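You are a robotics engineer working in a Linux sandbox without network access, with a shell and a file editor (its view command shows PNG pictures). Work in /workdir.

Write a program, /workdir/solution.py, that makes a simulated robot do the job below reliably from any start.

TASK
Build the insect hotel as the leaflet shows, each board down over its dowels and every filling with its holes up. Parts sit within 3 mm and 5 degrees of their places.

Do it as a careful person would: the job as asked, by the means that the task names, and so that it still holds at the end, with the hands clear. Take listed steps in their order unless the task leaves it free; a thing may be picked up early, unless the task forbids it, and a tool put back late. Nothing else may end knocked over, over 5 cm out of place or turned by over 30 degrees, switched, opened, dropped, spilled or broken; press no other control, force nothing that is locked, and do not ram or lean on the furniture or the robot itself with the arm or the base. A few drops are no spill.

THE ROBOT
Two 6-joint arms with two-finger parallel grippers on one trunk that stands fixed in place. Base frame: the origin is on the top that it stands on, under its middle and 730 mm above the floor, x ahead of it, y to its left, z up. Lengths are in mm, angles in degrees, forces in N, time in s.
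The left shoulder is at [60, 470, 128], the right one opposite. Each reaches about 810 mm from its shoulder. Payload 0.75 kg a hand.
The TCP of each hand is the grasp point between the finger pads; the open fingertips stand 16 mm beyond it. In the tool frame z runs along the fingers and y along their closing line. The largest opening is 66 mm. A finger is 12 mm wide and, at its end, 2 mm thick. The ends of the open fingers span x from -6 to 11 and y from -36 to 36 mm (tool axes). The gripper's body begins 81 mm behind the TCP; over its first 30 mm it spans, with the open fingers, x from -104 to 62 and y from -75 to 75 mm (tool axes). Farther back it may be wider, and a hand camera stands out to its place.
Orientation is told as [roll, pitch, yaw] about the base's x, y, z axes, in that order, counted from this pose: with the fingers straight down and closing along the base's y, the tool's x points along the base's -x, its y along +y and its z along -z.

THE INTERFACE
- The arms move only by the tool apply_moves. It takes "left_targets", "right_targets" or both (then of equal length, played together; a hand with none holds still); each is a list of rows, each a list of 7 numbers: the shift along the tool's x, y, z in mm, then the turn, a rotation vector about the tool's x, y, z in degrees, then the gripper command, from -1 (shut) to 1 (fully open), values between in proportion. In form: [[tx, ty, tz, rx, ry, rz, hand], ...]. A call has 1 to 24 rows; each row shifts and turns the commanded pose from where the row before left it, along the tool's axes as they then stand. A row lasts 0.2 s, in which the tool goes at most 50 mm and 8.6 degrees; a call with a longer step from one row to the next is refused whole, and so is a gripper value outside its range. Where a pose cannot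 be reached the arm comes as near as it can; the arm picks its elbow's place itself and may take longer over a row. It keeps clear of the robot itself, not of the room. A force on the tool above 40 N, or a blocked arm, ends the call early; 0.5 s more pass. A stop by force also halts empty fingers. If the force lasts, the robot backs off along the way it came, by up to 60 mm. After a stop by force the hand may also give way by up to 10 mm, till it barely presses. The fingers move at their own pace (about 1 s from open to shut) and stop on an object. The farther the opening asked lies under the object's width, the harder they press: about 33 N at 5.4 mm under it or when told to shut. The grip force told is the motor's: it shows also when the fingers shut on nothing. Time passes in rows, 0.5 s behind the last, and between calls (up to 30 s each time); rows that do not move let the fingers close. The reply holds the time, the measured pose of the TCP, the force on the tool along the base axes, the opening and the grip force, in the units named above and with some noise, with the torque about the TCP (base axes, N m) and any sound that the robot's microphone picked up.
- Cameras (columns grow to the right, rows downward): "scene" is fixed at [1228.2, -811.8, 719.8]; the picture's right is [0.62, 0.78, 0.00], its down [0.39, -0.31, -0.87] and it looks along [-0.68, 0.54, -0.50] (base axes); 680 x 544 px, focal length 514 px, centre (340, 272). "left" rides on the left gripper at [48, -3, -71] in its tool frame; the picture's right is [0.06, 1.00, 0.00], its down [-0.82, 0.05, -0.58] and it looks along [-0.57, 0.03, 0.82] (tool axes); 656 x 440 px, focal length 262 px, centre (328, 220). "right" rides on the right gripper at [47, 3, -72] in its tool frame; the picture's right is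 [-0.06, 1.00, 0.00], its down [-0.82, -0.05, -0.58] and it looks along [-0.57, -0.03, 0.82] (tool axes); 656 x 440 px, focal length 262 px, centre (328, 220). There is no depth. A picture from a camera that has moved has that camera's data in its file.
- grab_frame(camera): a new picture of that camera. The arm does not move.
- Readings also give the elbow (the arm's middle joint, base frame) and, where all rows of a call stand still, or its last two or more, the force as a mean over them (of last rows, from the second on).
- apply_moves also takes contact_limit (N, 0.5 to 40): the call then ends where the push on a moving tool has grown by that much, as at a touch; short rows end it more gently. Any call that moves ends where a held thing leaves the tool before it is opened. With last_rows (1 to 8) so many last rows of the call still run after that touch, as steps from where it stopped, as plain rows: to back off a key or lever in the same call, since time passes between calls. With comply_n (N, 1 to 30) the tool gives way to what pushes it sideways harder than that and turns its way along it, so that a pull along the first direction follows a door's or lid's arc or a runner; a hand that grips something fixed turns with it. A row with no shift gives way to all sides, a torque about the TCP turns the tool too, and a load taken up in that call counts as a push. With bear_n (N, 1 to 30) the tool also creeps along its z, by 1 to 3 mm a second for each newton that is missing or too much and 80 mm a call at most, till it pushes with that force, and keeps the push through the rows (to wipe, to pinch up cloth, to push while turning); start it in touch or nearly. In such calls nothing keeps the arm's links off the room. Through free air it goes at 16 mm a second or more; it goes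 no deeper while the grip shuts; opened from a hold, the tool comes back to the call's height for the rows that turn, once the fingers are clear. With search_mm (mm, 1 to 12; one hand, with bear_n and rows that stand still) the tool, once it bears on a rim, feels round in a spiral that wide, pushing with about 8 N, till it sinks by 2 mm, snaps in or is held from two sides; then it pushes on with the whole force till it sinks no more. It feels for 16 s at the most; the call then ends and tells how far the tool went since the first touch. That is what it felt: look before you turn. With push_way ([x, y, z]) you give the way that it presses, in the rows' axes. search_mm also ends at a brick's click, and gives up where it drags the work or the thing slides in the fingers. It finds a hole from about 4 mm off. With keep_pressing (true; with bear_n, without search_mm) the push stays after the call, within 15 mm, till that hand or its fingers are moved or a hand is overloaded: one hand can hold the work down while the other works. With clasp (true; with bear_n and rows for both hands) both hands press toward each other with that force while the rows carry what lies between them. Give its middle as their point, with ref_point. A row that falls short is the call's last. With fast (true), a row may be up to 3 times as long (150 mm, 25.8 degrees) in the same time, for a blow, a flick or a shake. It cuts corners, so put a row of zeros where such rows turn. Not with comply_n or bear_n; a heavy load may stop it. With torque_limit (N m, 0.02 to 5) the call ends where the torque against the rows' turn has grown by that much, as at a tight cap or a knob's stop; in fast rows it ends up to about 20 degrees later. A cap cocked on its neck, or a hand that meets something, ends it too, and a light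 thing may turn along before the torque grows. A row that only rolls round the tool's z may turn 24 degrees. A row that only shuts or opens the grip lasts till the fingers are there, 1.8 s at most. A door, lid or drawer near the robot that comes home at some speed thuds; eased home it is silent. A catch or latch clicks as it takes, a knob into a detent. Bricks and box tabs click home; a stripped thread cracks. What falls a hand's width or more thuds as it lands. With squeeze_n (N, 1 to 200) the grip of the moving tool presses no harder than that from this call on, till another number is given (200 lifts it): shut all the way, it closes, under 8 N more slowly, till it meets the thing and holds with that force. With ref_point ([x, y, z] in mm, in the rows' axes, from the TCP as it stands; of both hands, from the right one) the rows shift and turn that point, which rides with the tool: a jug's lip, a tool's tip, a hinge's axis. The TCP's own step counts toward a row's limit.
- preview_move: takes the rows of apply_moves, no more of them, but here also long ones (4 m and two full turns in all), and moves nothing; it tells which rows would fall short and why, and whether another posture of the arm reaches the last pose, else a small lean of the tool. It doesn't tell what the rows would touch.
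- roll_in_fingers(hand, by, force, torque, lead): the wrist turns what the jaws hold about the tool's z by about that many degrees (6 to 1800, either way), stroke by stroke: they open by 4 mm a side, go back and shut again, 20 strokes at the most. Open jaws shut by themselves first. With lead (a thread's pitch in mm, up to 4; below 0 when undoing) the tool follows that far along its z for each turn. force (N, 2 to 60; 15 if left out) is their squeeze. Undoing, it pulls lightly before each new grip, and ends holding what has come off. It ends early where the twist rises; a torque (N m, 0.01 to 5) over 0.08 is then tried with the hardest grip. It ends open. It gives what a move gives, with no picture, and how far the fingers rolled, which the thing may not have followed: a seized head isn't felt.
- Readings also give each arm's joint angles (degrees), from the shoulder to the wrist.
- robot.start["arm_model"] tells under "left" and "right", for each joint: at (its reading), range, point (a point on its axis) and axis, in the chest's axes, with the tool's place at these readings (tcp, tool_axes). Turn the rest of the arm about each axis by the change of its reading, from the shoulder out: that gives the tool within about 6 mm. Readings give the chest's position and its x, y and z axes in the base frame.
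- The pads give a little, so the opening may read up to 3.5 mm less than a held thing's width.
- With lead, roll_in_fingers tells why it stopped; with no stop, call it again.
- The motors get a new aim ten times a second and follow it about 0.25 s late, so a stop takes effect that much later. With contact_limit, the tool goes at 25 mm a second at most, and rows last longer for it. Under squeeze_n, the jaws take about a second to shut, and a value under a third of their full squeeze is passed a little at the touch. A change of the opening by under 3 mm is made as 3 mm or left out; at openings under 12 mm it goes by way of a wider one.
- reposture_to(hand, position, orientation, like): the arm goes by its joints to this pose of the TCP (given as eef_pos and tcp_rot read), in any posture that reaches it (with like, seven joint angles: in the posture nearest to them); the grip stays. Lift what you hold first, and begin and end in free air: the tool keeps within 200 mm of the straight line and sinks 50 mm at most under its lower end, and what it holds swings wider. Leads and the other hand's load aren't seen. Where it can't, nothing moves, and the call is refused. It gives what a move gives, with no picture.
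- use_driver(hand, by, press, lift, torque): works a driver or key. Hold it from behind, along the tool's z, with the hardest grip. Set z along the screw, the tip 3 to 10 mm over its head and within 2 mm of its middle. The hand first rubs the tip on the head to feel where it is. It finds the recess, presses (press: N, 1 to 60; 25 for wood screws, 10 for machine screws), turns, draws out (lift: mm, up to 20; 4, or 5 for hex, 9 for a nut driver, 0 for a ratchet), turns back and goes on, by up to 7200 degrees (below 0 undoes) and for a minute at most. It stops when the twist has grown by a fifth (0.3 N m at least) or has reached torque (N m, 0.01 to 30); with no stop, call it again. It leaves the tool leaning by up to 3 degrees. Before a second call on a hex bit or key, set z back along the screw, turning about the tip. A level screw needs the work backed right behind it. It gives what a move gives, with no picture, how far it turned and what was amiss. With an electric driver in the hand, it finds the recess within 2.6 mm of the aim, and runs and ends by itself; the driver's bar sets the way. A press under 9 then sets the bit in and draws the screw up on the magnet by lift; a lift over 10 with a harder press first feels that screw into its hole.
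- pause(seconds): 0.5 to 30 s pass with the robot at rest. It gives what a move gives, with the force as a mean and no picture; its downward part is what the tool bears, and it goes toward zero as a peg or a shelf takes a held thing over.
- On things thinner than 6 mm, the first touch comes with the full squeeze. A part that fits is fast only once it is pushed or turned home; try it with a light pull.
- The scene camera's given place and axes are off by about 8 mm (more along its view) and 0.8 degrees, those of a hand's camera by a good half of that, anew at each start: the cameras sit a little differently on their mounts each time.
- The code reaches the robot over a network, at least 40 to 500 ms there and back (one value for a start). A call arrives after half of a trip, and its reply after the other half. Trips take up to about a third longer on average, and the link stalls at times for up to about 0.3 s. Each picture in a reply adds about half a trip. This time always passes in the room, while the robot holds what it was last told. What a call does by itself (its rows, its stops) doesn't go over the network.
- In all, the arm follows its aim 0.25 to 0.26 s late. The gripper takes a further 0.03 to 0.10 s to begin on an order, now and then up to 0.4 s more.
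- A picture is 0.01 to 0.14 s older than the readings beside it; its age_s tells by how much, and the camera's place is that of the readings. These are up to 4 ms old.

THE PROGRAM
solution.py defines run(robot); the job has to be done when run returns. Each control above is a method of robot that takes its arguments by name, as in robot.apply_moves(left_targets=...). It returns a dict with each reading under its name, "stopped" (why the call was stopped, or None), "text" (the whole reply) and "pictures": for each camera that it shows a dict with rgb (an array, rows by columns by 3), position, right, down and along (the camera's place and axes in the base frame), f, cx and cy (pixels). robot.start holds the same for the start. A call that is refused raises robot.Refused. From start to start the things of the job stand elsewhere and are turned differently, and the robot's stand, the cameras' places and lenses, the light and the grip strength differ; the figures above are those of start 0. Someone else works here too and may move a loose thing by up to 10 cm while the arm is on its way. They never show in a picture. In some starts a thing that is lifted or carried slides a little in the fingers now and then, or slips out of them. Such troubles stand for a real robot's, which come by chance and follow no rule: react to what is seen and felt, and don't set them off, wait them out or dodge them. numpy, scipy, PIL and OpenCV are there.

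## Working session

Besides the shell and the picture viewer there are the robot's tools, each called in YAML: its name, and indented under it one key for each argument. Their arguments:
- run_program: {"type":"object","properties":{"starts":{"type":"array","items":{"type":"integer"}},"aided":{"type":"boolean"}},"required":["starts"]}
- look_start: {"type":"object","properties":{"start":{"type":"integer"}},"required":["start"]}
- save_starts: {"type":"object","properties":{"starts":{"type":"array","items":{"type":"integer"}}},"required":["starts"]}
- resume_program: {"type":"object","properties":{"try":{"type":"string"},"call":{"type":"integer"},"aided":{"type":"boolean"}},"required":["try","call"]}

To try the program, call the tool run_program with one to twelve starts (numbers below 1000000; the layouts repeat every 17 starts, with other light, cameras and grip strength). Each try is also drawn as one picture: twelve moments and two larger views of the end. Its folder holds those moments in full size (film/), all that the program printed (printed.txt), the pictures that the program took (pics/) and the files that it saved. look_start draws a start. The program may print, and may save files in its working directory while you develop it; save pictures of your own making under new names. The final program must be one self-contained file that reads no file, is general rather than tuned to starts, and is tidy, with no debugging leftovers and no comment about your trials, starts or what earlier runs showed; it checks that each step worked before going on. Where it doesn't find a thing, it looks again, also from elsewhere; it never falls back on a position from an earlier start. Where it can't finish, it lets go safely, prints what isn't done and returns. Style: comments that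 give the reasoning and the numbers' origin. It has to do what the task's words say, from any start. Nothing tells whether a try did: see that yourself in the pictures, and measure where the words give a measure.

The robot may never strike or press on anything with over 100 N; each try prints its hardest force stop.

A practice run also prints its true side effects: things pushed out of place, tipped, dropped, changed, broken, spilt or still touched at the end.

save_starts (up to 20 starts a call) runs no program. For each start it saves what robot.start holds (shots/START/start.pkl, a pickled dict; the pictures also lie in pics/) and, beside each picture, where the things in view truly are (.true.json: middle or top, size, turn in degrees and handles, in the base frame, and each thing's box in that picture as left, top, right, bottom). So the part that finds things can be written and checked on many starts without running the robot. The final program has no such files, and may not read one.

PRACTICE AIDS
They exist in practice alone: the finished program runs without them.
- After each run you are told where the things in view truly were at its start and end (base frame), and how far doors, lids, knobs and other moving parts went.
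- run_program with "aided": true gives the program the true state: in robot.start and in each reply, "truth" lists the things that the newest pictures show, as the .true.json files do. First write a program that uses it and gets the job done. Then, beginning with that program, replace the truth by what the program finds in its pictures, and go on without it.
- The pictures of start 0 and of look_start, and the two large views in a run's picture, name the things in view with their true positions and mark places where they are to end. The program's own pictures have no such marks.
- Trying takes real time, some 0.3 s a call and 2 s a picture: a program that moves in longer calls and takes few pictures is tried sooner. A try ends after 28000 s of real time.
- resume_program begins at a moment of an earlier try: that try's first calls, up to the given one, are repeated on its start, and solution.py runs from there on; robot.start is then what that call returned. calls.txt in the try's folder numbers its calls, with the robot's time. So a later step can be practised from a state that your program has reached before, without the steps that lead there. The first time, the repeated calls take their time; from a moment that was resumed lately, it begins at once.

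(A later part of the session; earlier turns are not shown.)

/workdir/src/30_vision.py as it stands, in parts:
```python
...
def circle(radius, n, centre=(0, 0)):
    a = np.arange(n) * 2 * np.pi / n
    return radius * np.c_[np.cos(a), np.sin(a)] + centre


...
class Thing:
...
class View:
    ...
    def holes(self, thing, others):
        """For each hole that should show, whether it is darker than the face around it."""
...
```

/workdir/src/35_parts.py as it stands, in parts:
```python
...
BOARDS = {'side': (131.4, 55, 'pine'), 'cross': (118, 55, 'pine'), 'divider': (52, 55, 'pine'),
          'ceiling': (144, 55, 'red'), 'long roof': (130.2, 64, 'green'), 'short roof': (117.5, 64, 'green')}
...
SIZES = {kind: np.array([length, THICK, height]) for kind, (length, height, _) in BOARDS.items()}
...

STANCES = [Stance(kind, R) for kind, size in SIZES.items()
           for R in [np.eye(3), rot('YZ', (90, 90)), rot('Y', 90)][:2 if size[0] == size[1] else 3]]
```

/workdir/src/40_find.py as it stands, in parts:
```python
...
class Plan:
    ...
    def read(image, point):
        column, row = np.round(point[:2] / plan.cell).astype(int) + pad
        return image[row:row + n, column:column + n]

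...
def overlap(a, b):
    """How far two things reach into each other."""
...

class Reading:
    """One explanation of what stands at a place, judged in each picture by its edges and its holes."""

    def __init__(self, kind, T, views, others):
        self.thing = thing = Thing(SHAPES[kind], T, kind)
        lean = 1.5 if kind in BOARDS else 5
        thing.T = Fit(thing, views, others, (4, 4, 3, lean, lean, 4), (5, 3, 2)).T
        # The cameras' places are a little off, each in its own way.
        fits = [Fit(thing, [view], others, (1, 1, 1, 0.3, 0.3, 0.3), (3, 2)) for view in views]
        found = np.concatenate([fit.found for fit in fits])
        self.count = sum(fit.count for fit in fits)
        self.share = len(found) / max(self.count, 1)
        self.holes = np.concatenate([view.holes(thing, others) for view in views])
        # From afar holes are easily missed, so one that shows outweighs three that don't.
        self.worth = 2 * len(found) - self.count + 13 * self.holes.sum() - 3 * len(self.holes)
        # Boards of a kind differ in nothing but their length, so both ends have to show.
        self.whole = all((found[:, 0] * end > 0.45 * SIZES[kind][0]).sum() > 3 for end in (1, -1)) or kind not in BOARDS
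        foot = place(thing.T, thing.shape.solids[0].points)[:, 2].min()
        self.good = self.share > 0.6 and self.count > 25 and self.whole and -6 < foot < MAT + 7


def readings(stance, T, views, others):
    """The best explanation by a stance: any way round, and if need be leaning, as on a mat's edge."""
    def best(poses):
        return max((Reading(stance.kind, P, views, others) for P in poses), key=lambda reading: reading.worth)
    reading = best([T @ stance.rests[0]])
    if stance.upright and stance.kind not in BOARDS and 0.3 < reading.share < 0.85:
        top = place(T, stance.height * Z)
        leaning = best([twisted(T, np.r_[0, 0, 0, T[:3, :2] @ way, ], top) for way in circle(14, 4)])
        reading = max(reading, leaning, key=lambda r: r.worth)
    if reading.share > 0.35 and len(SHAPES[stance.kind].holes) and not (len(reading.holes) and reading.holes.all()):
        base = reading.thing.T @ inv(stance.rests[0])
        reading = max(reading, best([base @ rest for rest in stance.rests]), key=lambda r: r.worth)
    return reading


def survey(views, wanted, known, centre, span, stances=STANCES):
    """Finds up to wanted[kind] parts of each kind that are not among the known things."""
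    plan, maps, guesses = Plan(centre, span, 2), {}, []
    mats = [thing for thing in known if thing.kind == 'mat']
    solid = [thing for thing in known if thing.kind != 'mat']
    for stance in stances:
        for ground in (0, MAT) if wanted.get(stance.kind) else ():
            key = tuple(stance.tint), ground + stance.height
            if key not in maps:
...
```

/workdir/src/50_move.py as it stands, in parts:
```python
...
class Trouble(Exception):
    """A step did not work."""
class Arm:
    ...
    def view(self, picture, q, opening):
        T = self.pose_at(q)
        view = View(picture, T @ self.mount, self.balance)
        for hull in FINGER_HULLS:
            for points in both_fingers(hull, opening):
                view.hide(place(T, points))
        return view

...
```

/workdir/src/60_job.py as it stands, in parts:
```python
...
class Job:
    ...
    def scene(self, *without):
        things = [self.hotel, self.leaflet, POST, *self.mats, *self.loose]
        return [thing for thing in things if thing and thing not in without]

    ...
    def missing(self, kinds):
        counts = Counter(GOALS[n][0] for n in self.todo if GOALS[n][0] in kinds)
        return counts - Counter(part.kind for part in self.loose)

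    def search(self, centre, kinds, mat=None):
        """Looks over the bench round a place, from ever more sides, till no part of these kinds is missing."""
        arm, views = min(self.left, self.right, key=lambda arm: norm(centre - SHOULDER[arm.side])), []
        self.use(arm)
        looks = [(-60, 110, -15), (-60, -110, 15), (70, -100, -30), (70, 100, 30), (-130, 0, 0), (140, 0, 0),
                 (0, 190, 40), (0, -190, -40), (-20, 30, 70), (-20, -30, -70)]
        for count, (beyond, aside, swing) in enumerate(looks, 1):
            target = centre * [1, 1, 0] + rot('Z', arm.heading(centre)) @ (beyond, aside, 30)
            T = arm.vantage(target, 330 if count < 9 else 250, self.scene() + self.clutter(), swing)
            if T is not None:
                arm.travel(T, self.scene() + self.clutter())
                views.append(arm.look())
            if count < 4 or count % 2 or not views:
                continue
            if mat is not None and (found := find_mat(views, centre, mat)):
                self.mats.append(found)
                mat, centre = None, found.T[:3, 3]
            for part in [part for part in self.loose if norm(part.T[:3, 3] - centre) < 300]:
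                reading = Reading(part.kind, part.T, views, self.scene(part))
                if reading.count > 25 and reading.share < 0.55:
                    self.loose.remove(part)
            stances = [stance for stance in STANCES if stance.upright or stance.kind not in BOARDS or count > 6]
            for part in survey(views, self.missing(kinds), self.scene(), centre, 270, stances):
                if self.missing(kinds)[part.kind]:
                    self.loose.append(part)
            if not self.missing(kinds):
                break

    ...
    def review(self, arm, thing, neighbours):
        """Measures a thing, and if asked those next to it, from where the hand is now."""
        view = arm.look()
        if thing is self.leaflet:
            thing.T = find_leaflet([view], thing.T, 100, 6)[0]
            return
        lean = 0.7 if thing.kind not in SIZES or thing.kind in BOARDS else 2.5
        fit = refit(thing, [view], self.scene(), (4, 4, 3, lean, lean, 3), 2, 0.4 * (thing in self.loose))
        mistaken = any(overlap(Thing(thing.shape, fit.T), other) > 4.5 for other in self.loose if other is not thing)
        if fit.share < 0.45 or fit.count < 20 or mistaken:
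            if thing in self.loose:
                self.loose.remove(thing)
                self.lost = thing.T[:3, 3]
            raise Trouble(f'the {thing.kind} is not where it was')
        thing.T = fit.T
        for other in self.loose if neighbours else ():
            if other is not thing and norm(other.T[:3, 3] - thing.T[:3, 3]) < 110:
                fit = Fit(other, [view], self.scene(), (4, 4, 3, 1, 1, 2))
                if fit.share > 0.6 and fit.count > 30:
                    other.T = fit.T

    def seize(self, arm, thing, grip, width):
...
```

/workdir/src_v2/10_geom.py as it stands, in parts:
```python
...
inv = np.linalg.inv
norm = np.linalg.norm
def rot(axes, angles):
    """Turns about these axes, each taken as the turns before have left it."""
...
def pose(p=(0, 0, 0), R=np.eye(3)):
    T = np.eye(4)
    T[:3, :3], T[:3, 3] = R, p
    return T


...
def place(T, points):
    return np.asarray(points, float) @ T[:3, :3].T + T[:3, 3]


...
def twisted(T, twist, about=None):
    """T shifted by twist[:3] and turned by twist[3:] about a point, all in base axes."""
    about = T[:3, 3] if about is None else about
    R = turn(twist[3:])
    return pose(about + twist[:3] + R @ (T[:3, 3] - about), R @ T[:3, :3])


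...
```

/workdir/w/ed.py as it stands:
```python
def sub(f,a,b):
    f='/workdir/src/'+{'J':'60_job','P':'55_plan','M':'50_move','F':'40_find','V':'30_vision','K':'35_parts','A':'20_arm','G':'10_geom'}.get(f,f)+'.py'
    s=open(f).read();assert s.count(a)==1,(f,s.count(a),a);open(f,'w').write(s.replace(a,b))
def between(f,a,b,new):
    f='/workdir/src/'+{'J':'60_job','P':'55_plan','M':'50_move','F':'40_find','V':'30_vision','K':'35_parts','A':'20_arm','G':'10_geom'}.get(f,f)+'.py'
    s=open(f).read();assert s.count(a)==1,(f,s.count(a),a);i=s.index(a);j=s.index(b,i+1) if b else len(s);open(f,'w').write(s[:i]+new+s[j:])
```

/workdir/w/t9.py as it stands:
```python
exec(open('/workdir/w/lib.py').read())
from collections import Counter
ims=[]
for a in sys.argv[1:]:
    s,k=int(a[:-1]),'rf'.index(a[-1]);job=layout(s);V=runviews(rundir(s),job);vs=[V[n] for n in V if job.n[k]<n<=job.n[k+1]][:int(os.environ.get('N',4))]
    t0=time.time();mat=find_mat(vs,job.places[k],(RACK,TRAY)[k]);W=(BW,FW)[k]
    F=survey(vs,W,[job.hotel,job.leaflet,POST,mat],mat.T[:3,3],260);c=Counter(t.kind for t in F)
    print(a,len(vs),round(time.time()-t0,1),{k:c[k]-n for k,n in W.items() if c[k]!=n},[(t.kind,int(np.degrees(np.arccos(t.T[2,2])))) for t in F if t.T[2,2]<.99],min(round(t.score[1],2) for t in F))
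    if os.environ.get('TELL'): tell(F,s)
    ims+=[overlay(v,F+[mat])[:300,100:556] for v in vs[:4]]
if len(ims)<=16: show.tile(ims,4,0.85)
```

View /workdir/w/v.png

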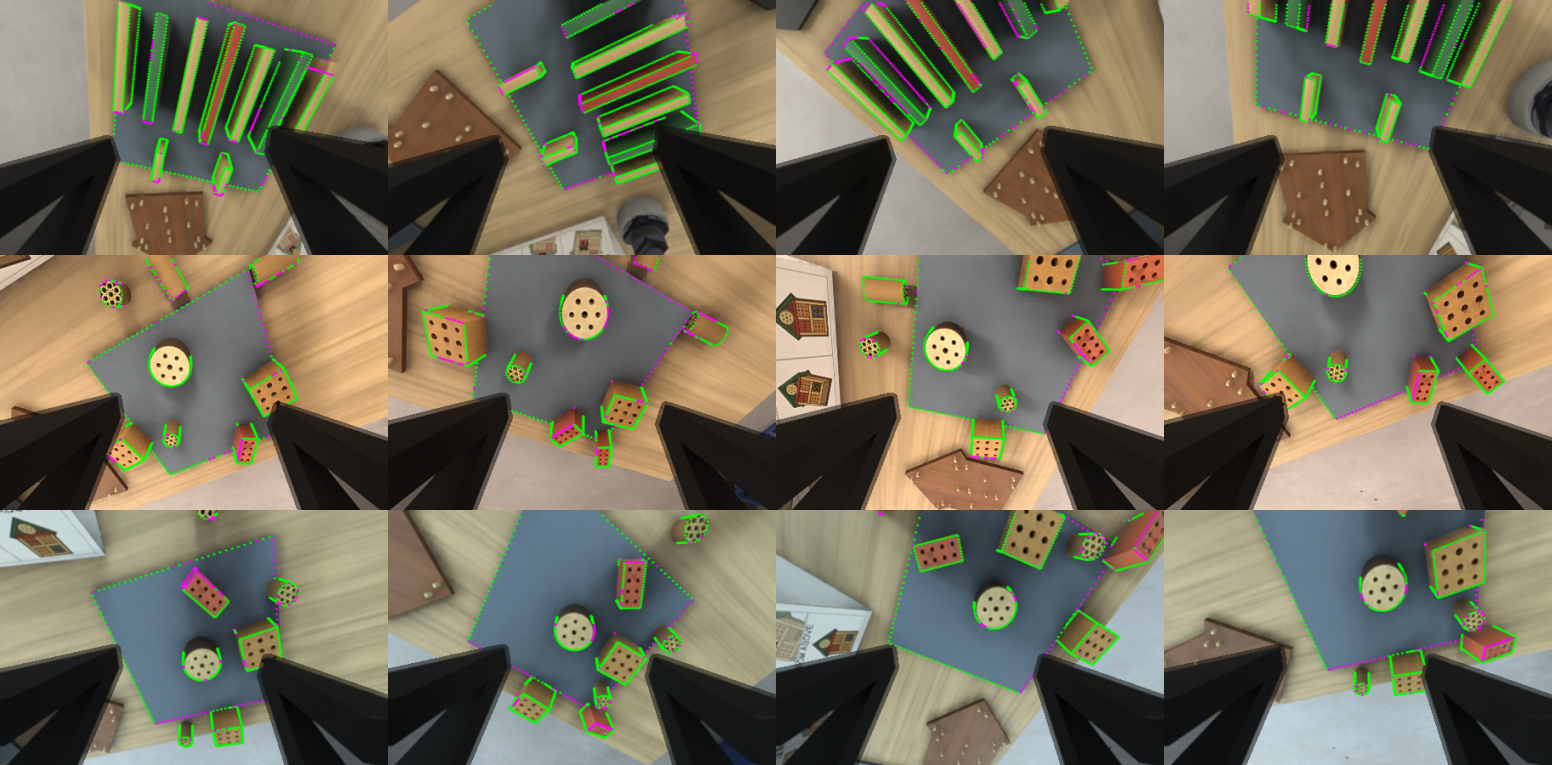

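```bash
cd /workdir; cat > /tmp/e.py <<'E'
exec(open('/workdir/w/ed.py').read())
sub('K','''STANCES = [''','''def flips(kind):
    """The poses, in a part's own frame, at which it looks nearly the same but for its holes."""
    size, turns = SIZES[kind], [rot('X', 180), *(rot(axis, angle) for axis in 'XY' for angle in (90, -90))]
    middle = pose(size[2] / 2 * Z)
    return [middle @ pose(R=R) @ inv(middle) for R in turns if abs(abs(R @ size) - size).max() < 4]


STANCES = [''')
sub('F','''        self.holes = np.concatenate([view.holes(thing, others) for view in views])
        # From afar holes are easily missed, so one that shows outweighs three that don't.
        self.worth = 2 * len(found) - self.count + 13 * self.holes.sum() - 3 * len(self.holes)
''','''        self.holes = hole_worth(thing, views, others)
        self.worth = 2 * len(found) - self.count + self.holes
''')
sub('F','''class Reading:
''','''def hole_worth(thing, views, others):
    """How well a part's holes show where they should. From afar they are easily missed, so one outweighs three."""
    dark = np.concatenate([view.holes(thing, others) for view in views])
    return 13 * dark.sum() - 3 * len(dark)


class Reading:
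''')
between('F','def readings(','def survey(','''def righted(reading, views, others):
    """The same reading turned over, if the holes then tell clearly better."""
    thing = reading.thing
    if reading.share < 0.35 or not len(thing.shape.holes):
        return reading
    poses = [thing.T @ flip for flip in flips(thing.kind)]
    poses = [T for T in poses if hole_worth(Thing(thing.shape, T), views, others) > min(reading.holes + 4, 0) - 1e-9
             or reading.holes <= 0]
    options = [Reading(thing.kind, T, views, others) for T in poses]
    options = [option for option in options if option.holes > reading.holes + 4 and option.share > reading.share - 0.2]
    return max(options, key=lambda option: option.worth + option.holes, default=reading)


def readings(stance, T, views, others):
    """The best explanation by a stance: any way round, and if need be leaning, as on a mat's edge."""
    options = [Reading(stance.kind, T @ stance.rests[0], views, others)]
    if stance.upright and stance.kind not in BOARDS and 0.3 < options[0].share < 0.85:
        options += [Reading(stance.kind, twisted(T, np.r_[0, 0, 0, T[:3, :2] @ way], place(T, stance.height * Z)), views, others)
                    for way in circle(14, 4)]
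    return righted(max(options, key=lambda reading: reading.worth), views, others)


''')
sub('F','''    poses = [thing.T @ flip for flip in flips(thing.kind)]
    poses = [T for T in poses if hole_worth(Thing(thing.shape, T), views, others) > min(reading.holes + 4, 0) - 1e-9
             or reading.holes <= 0]
    options = [Reading(thing.kind, T, views, others) for T in poses]
''','''    options = [Reading(thing.kind, thing.T @ flip, views, others) for flip in flips(thing.kind) if reading.holes < 60]
''')
between('J','''            for part in [part for part in self.loose if norm(''','''            if not self.missing(kinds):''','''            # More pictures may tell better, so all parts there are read anew.
            near = [part for part in self.loose if part.kind in kinds and norm(part.T[:3, 3] - centre) < 260]
            self.loose = [part for part in self.loose if part not in near]
            stances = [stance for stance in STANCES if stance.upright or stance.kind not in BOARDS or count > 6]
            for part in survey(views, self.missing(kinds), self.scene(), centre, 270, stances) + near:
                if self.missing(kinds)[part.kind] and all(overlap(part, other) < 4 for other in self.loose):
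                    reading = Reading(part.kind, part.T, views, self.scene())
                    if reading.count < 25 or reading.share > 0.5:
                        self.loose.append(part)
''')
sub('J','''        thing.T = fit.T
        for other in''','''        thing.T = fit.T
        if thing in self.loose:
            T = righted(Reading(thing.kind, fit.T, [view], self.scene(thing)), [view], self.scene(thing)).thing.T
            if T[:3, 2] @ fit.T[:3, 2] < 0.5:
                thing.T = T
                raise Trouble(f'the {thing.kind} has its holes elsewhere')
        for other in''')
E
python3 /tmp/e.py; export OMP_NUM_THREADS=1 OPENBLAS_NUM_THREADS=1;  (python3 w/t9.py 9f 10f 11f 12f 13f 14f 15f 16f 1r 2r > /tmp/a.txt 2>&1 & python3 w/t9.py 0f 1f 2f 3f 4f 6f 7f 8f 3r > /tmp/b.txt 2>&1; wait); cat /tmp/a.txt /tmp/b.txt | cut -c1-150; N=8 TELL=1 python3 w/t9.py 0r 12f
```

```text
9f 4 4.7 {} [('brick', 14), ('reeds', 90)] 0.74
10f 4 5.5 {} [('brick', 12), ('reeds', 92)] 0.83
11f 4 6.1 {} [('brick', 15), ('reeds', 89)] 0.8
12f 4 6.0 {'reeds': -1} [] 0.82
13f 4 5.8 {'reeds': -1} [('block', 11), ('reeds', 90), ('reeds', 90)] 0.68
14f 4 4.8 {} [('block', 11), ('brick', 20)] 0.72
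15f 4 7.4 {} [('brick', 16), ('brick', 89), ('reeds', 90)] 0.64
16f 4 5.1 {} [('block', 14), ('reeds', 90), ('reeds', 90)] 0.72
1r 4 8.7 {} [] 0.71
2r 4 8.7 {} [] 0.88
0f 4 7.7 {'reeds': -1} [('brick', 89)] 0.74
1f 4 6.6 {'block': -1} [('reeds', 90), ('reeds', 88)] 0.61
2f 4 5.1 {} [('block', 10), ('reeds', 88)] 0.63
3f 4 6.1 {} [('reeds', 90), ('reeds', 13)] 0.63
4f 4 5.7 {} [] 0.76
6f 4 7.1 {'reeds': -1} [('reeds', 93), ('block', 12)] 0.72
7f 4 4.8 {} [('block', 11)] 0.84
8f 4 6.5 {} [('reeds', 90)] 0.69
3r 4 8.7 {} [] 0.74
0r 8 13.9 {} [('divider', 90)] 0.76
  side       [ 582. -310.   37.] tilt 1 [  0.6    0.81 973.   597.  ] ('hotel side board', [8.0, -0.0, -0.0], 0)
  cross      [ 498. -308.   36.] tilt 1 [  0.58   0.94 753.   663.  ] ('hotel cross board', [8.0, -0.0, -1.0], 0)
  side       [ 413. -305.   37.] tilt 1 [  0.52   0.97 627.   591.  ] ('hotel side board', [6.0, 1.0, -0.0], 0)
  cross      [ 668. -313.   35.] tilt 4 [  0.52   0.81 773.   477.  ] ('hotel cross board', [10.0, -1.0, -2.0], 0)
  short roof [ 624. -311.   41.] tilt 1 [  0.46   0.97 766.   718.  ] ('short roof board', [8.0, -0.0, -0.0], 0)
  long roof  [ 456. -306.   41.] tilt 1 [  0.44   0.88 595.   453.  ] ('long roof board', [7.0, 1.0, 0.0], 0)
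  ceiling    [ 540. -309.   36.] tilt 1 [  0.44   0.89 894.   690.  ] ('hotel ceiling board', [8.0, -0.0, -1.0], 0)
  divider    [ 494. -176.   37.] tilt 1 [  0.44   0.92 559.   465.  ] ('hotel divider', [8.0, -0.0, -0.0], 0)
  divider    [ 603. -178.   38.] tilt 91 [  0.41   0.76 763.   403.  ] ('hotel divider', [7.0, 1.0, 1.0], 0)
12f 5 7.2 {'reeds': -2} [('reeds', 90)] 0.7
  brick      [466. 300.  33.] tilt 1 [  0.68   0.87 367.   595.  ] ('clay nest brick', [-5.0, 0.0, -1.0], 0)
  log        [543. 255.  33.] tilt 1 [  0.58   0.95 294.   302.  ] -
  brick      [673. 261.  33.] tilt 2 [  0.47   0.9  427.   691.  ] ('clay nest brick', [-5.0, 1.0, -1.0], 0)
  reeds      [722. 138.  27.] tilt 1 [  0.45   0.95 245.   219.  ] ('reed bundle', [-6.0, 3.0, 2.0], 0)
  block      [525. 167.  33.] tilt 1 [  0.39   0.97 415.   719.  ] ('drilled nest block', [-4.0, 0.0, -1.0], 0)
  block      [537. 383.  32.] tilt 0 [  0.39   0.93 427.   739.  ] ('drilled nest block', [-5.0, 1.0, -2.0], 0)
  reeds      [401. 388.  13.] tilt 90 [  0.34   0.7  117.    47.  ] -
```

View /workdir/w/v.png

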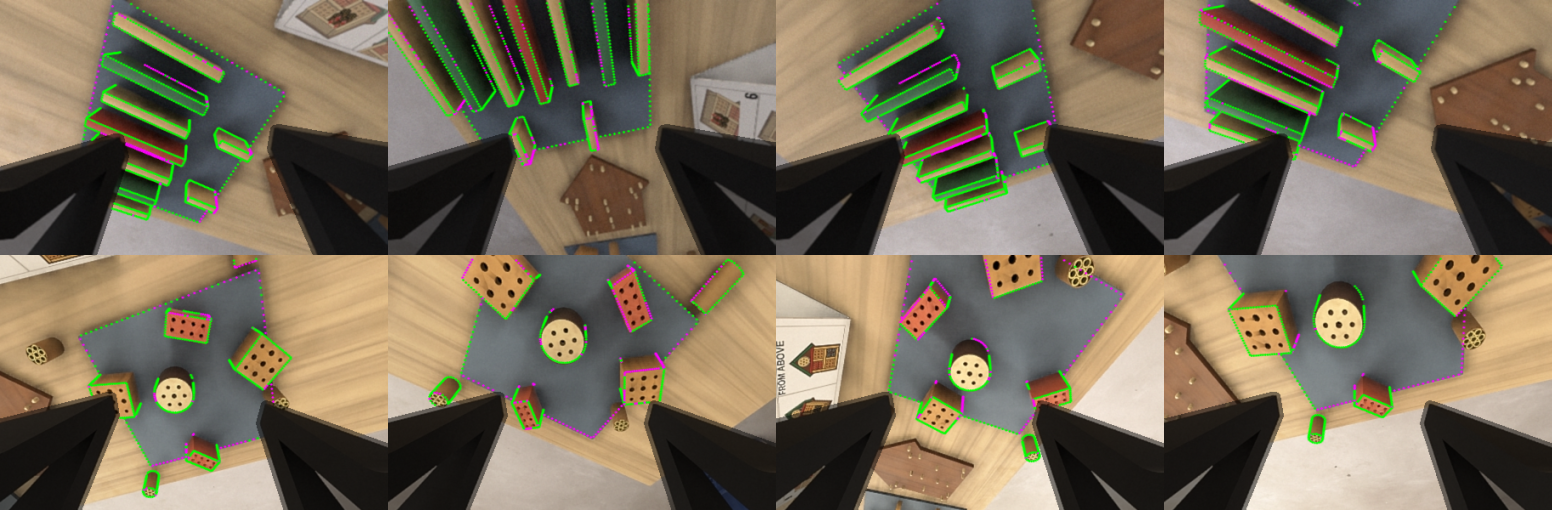

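```bash
cd /workdir; wc -l src/*.py; cat src/10_geom.py src/20_arm.py
```

```text
    91 src/10_geom.py
    59 src/20_arm.py
   271 src/30_vision.py
   165 src/35_parts.py
   372 src/40_find.py
   275 src/50_move.py
   226 src/55_plan.py
   718 src/60_job.py
  2177 total
import functools
import itertools
import math
from collections import Counter

import cv2
import numpy as np
from scipy.optimize import least_squares
from scipy.sparse import csr_matrix
from scipy.sparse.csgraph import dijkstra
from scipy.spatial import ConvexHull, KDTree
from scipy.spatial.transform import Rotation

# ---------------------------------------------------------------------------------------------
# Poses are 4 x 4 matrices; lengths are in mm and angles in degrees.
# ---------------------------------------------------------------------------------------------

X, Y, Z = np.eye(3)
inv = np.linalg.inv
norm = np.linalg.norm


def rot(axes, angles):
    """Turns about these axes, each taken as the turns before have left it."""
    R = np.eye(3)
    for axis, angle in zip(axes.upper(), np.atleast_1d(angles)):
        c, s = math.cos(math.radians(angle)), math.sin(math.radians(angle))
        R = R @ {'X': ((1, 0, 0), (0, c, -s), (0, s, c)), 'Y': ((c, 0, s), (0, 1, 0), (-s, 0, c)),
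                 'Z': ((c, -s, 0), (s, c, 0), (0, 0, 1))}[axis]
    return R


def turn(vector):
    return Rotation.from_rotvec(np.asarray(vector, float), degrees=True).as_matrix()


def turn_of(R):
    return Rotation.from_matrix(R[:3, :3]).as_rotvec(degrees=True)


def pose(p=(0, 0, 0), R=np.eye(3)):
    T = np.eye(4)
    T[:3, :3], T[:3, 3] = R, p
    return T


def flat(x, y, yaw, z=0.0):
    return pose((x, y, z), rot('z', yaw))


def place(T, points):
    return np.asarray(points, float) @ T[:3, :3].T + T[:3, 3]


def shifted(T, step):
    return pose(step) @ T


def twisted(T, twist, about=None):
    """T shifted by twist[:3] and turned by twist[3:] about a point, all in base axes."""
    about = T[:3, 3] if about is None else about
    R = turn(twist[3:])
    return pose(about + twist[:3] + R @ (T[:3, 3] - about), R @ T[:3, :3])


def twist_to(A, B):
    return np.r_[B[:3, 3] - A[:3, 3], turn_of(B[:3, :3] @ A[:3, :3].T)]


def bearing(v):
    return np.degrees(np.arctan2(v[1], v[0]))


def wrap(angle, period=360.0):
    return (angle + period / 2) % period - period / 2


def unit(v):
    v = np.asarray(v, float)
    return v / np.maximum(norm(v, axis=-1, keepdims=True), 1e-9)


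def nudged(T, twist):
    """T moved by a twist in its own axes."""
    return T @ pose(twist[:3], turn(twist[3:]))


def offset(A, B):
    """The twist in A's axes that takes A to B."""
    move = inv(A) @ B
    return np.r_[move[:3, 3], turn_of(move)]


# ---------------------------------------------------------------------------------------------
# The arms' geometry
# ---------------------------------------------------------------------------------------------

SHOULDER = {'left': np.array([60.0, 470, 128]), 'right': np.array([60.0, -470, 128])}
# Link lengths, as in robot.start["arm_model"]; the upper arm is cranked by 60 mm.
UPPER, FORE, HAND = np.hypot(300, 60), 300.0, 199.8
CRANK = np.degrees(np.arctan2(60, 300))
# Joint ranges, less a margin; elbow and wrist also keep away from being stretched straight.
LOWEST = np.array([-150, -85, 27, -150, 14, -165])
HIGHEST = np.array([150, 66, 160, 150, 120, 165])
DOWN = np.diag([-1.0, 1, -1])
MOUNT = {'left': pose((47.4, -2.7, -71.1), rot('ZXZ', (-93.45, 35.06, 180))),
         'right': pose((47.7, 2.8, -72.2), rot('ZXZ', (-86.55, 35.06, 180)))}
WIDE = 66.0
TIP = np.array([3.4, 0, 16.7])      # the middle between the fingertips, in the tool's frame


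def limb(side, q):
    """Elbow, wrist and tool pose at these joint angles."""
    R = rot('ZY', (q[0], q[1] + CRANK))
    elbow = SHOULDER[side] + UPPER * R[:, 2]
    R = rot('ZY', (q[0], q[1] + q[2]))
    wrist = elbow + FORE * R[:, 2]
    R = R @ rot('ZYZ', q[3:])
    return elbow, wrist, pose(wrist + HAND * R[:, 2], R)


def outreach(q):
    """How far the wrist is from the waist's axis; near that axis the waist would have to spin round."""
    return UPPER * np.sin(np.radians(q[..., 1] + CRANK)) + FORE * np.sin(np.radians(q[..., 1] + q[..., 2]))


def joints(side, T):
    """Joint angles for one or many tool poses, elbow up; a pose out of reach gives the stretched arm."""
    x, y, z = np.moveaxis(T[..., :3, 3] - HAND * T[..., :3, 2] - SHOULDER[side], -1, 0)
    d = np.clip(np.sqrt(x * x + y * y + z * z), 50, UPPER + FORE - 0.1)
    waist, drop = np.arctan2(y, x), np.arctan2(np.hypot(x, y), z)
    upper = drop - np.arccos((UPPER**2 + d * d - FORE**2) / (2 * UPPER * d))
    fore = drop + np.arccos((FORE**2 + d * d - UPPER**2) / (2 * FORE * d))
    # The rows of the tool's rotation, taken into the forearm's frame.
    a, b, c = np.moveaxis(T[..., :3, :3], (-2, -1), (0, 1))
    a, b = np.cos(waist) * a + np.sin(waist) * b, np.cos(waist) * b - np.sin(waist) * a
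    a, c = np.cos(fore) * a - np.sin(fore) * c, np.sin(fore) * a + np.cos(fore) * c
    q = [waist, upper, fore - upper, np.arctan2(b[2], a[2]), np.arctan2(np.hypot(a[2], b[2]), c[2]), np.arctan2(c[1], -c[0])]
    return np.degrees(np.stack(q, -1)) + CRANK * np.array([0, -1, 1, 0, 0, 0])


def tool(tip, heading, tilt=0.0, roll=0.0):
    """The tool pose with its fingertips at tip, closing across the heading and leaning to it by tilt."""
    R = rot('ZXY', (heading, roll, 180 - tilt))
    return pose(tip - R @ TIP, R)


def camera_pose(picture):
    axes = np.array([picture['right'], picture['down'], picture['along']], float).T
    return pose(picture['position'], Rotation.from_matrix(axes).as_matrix())
```

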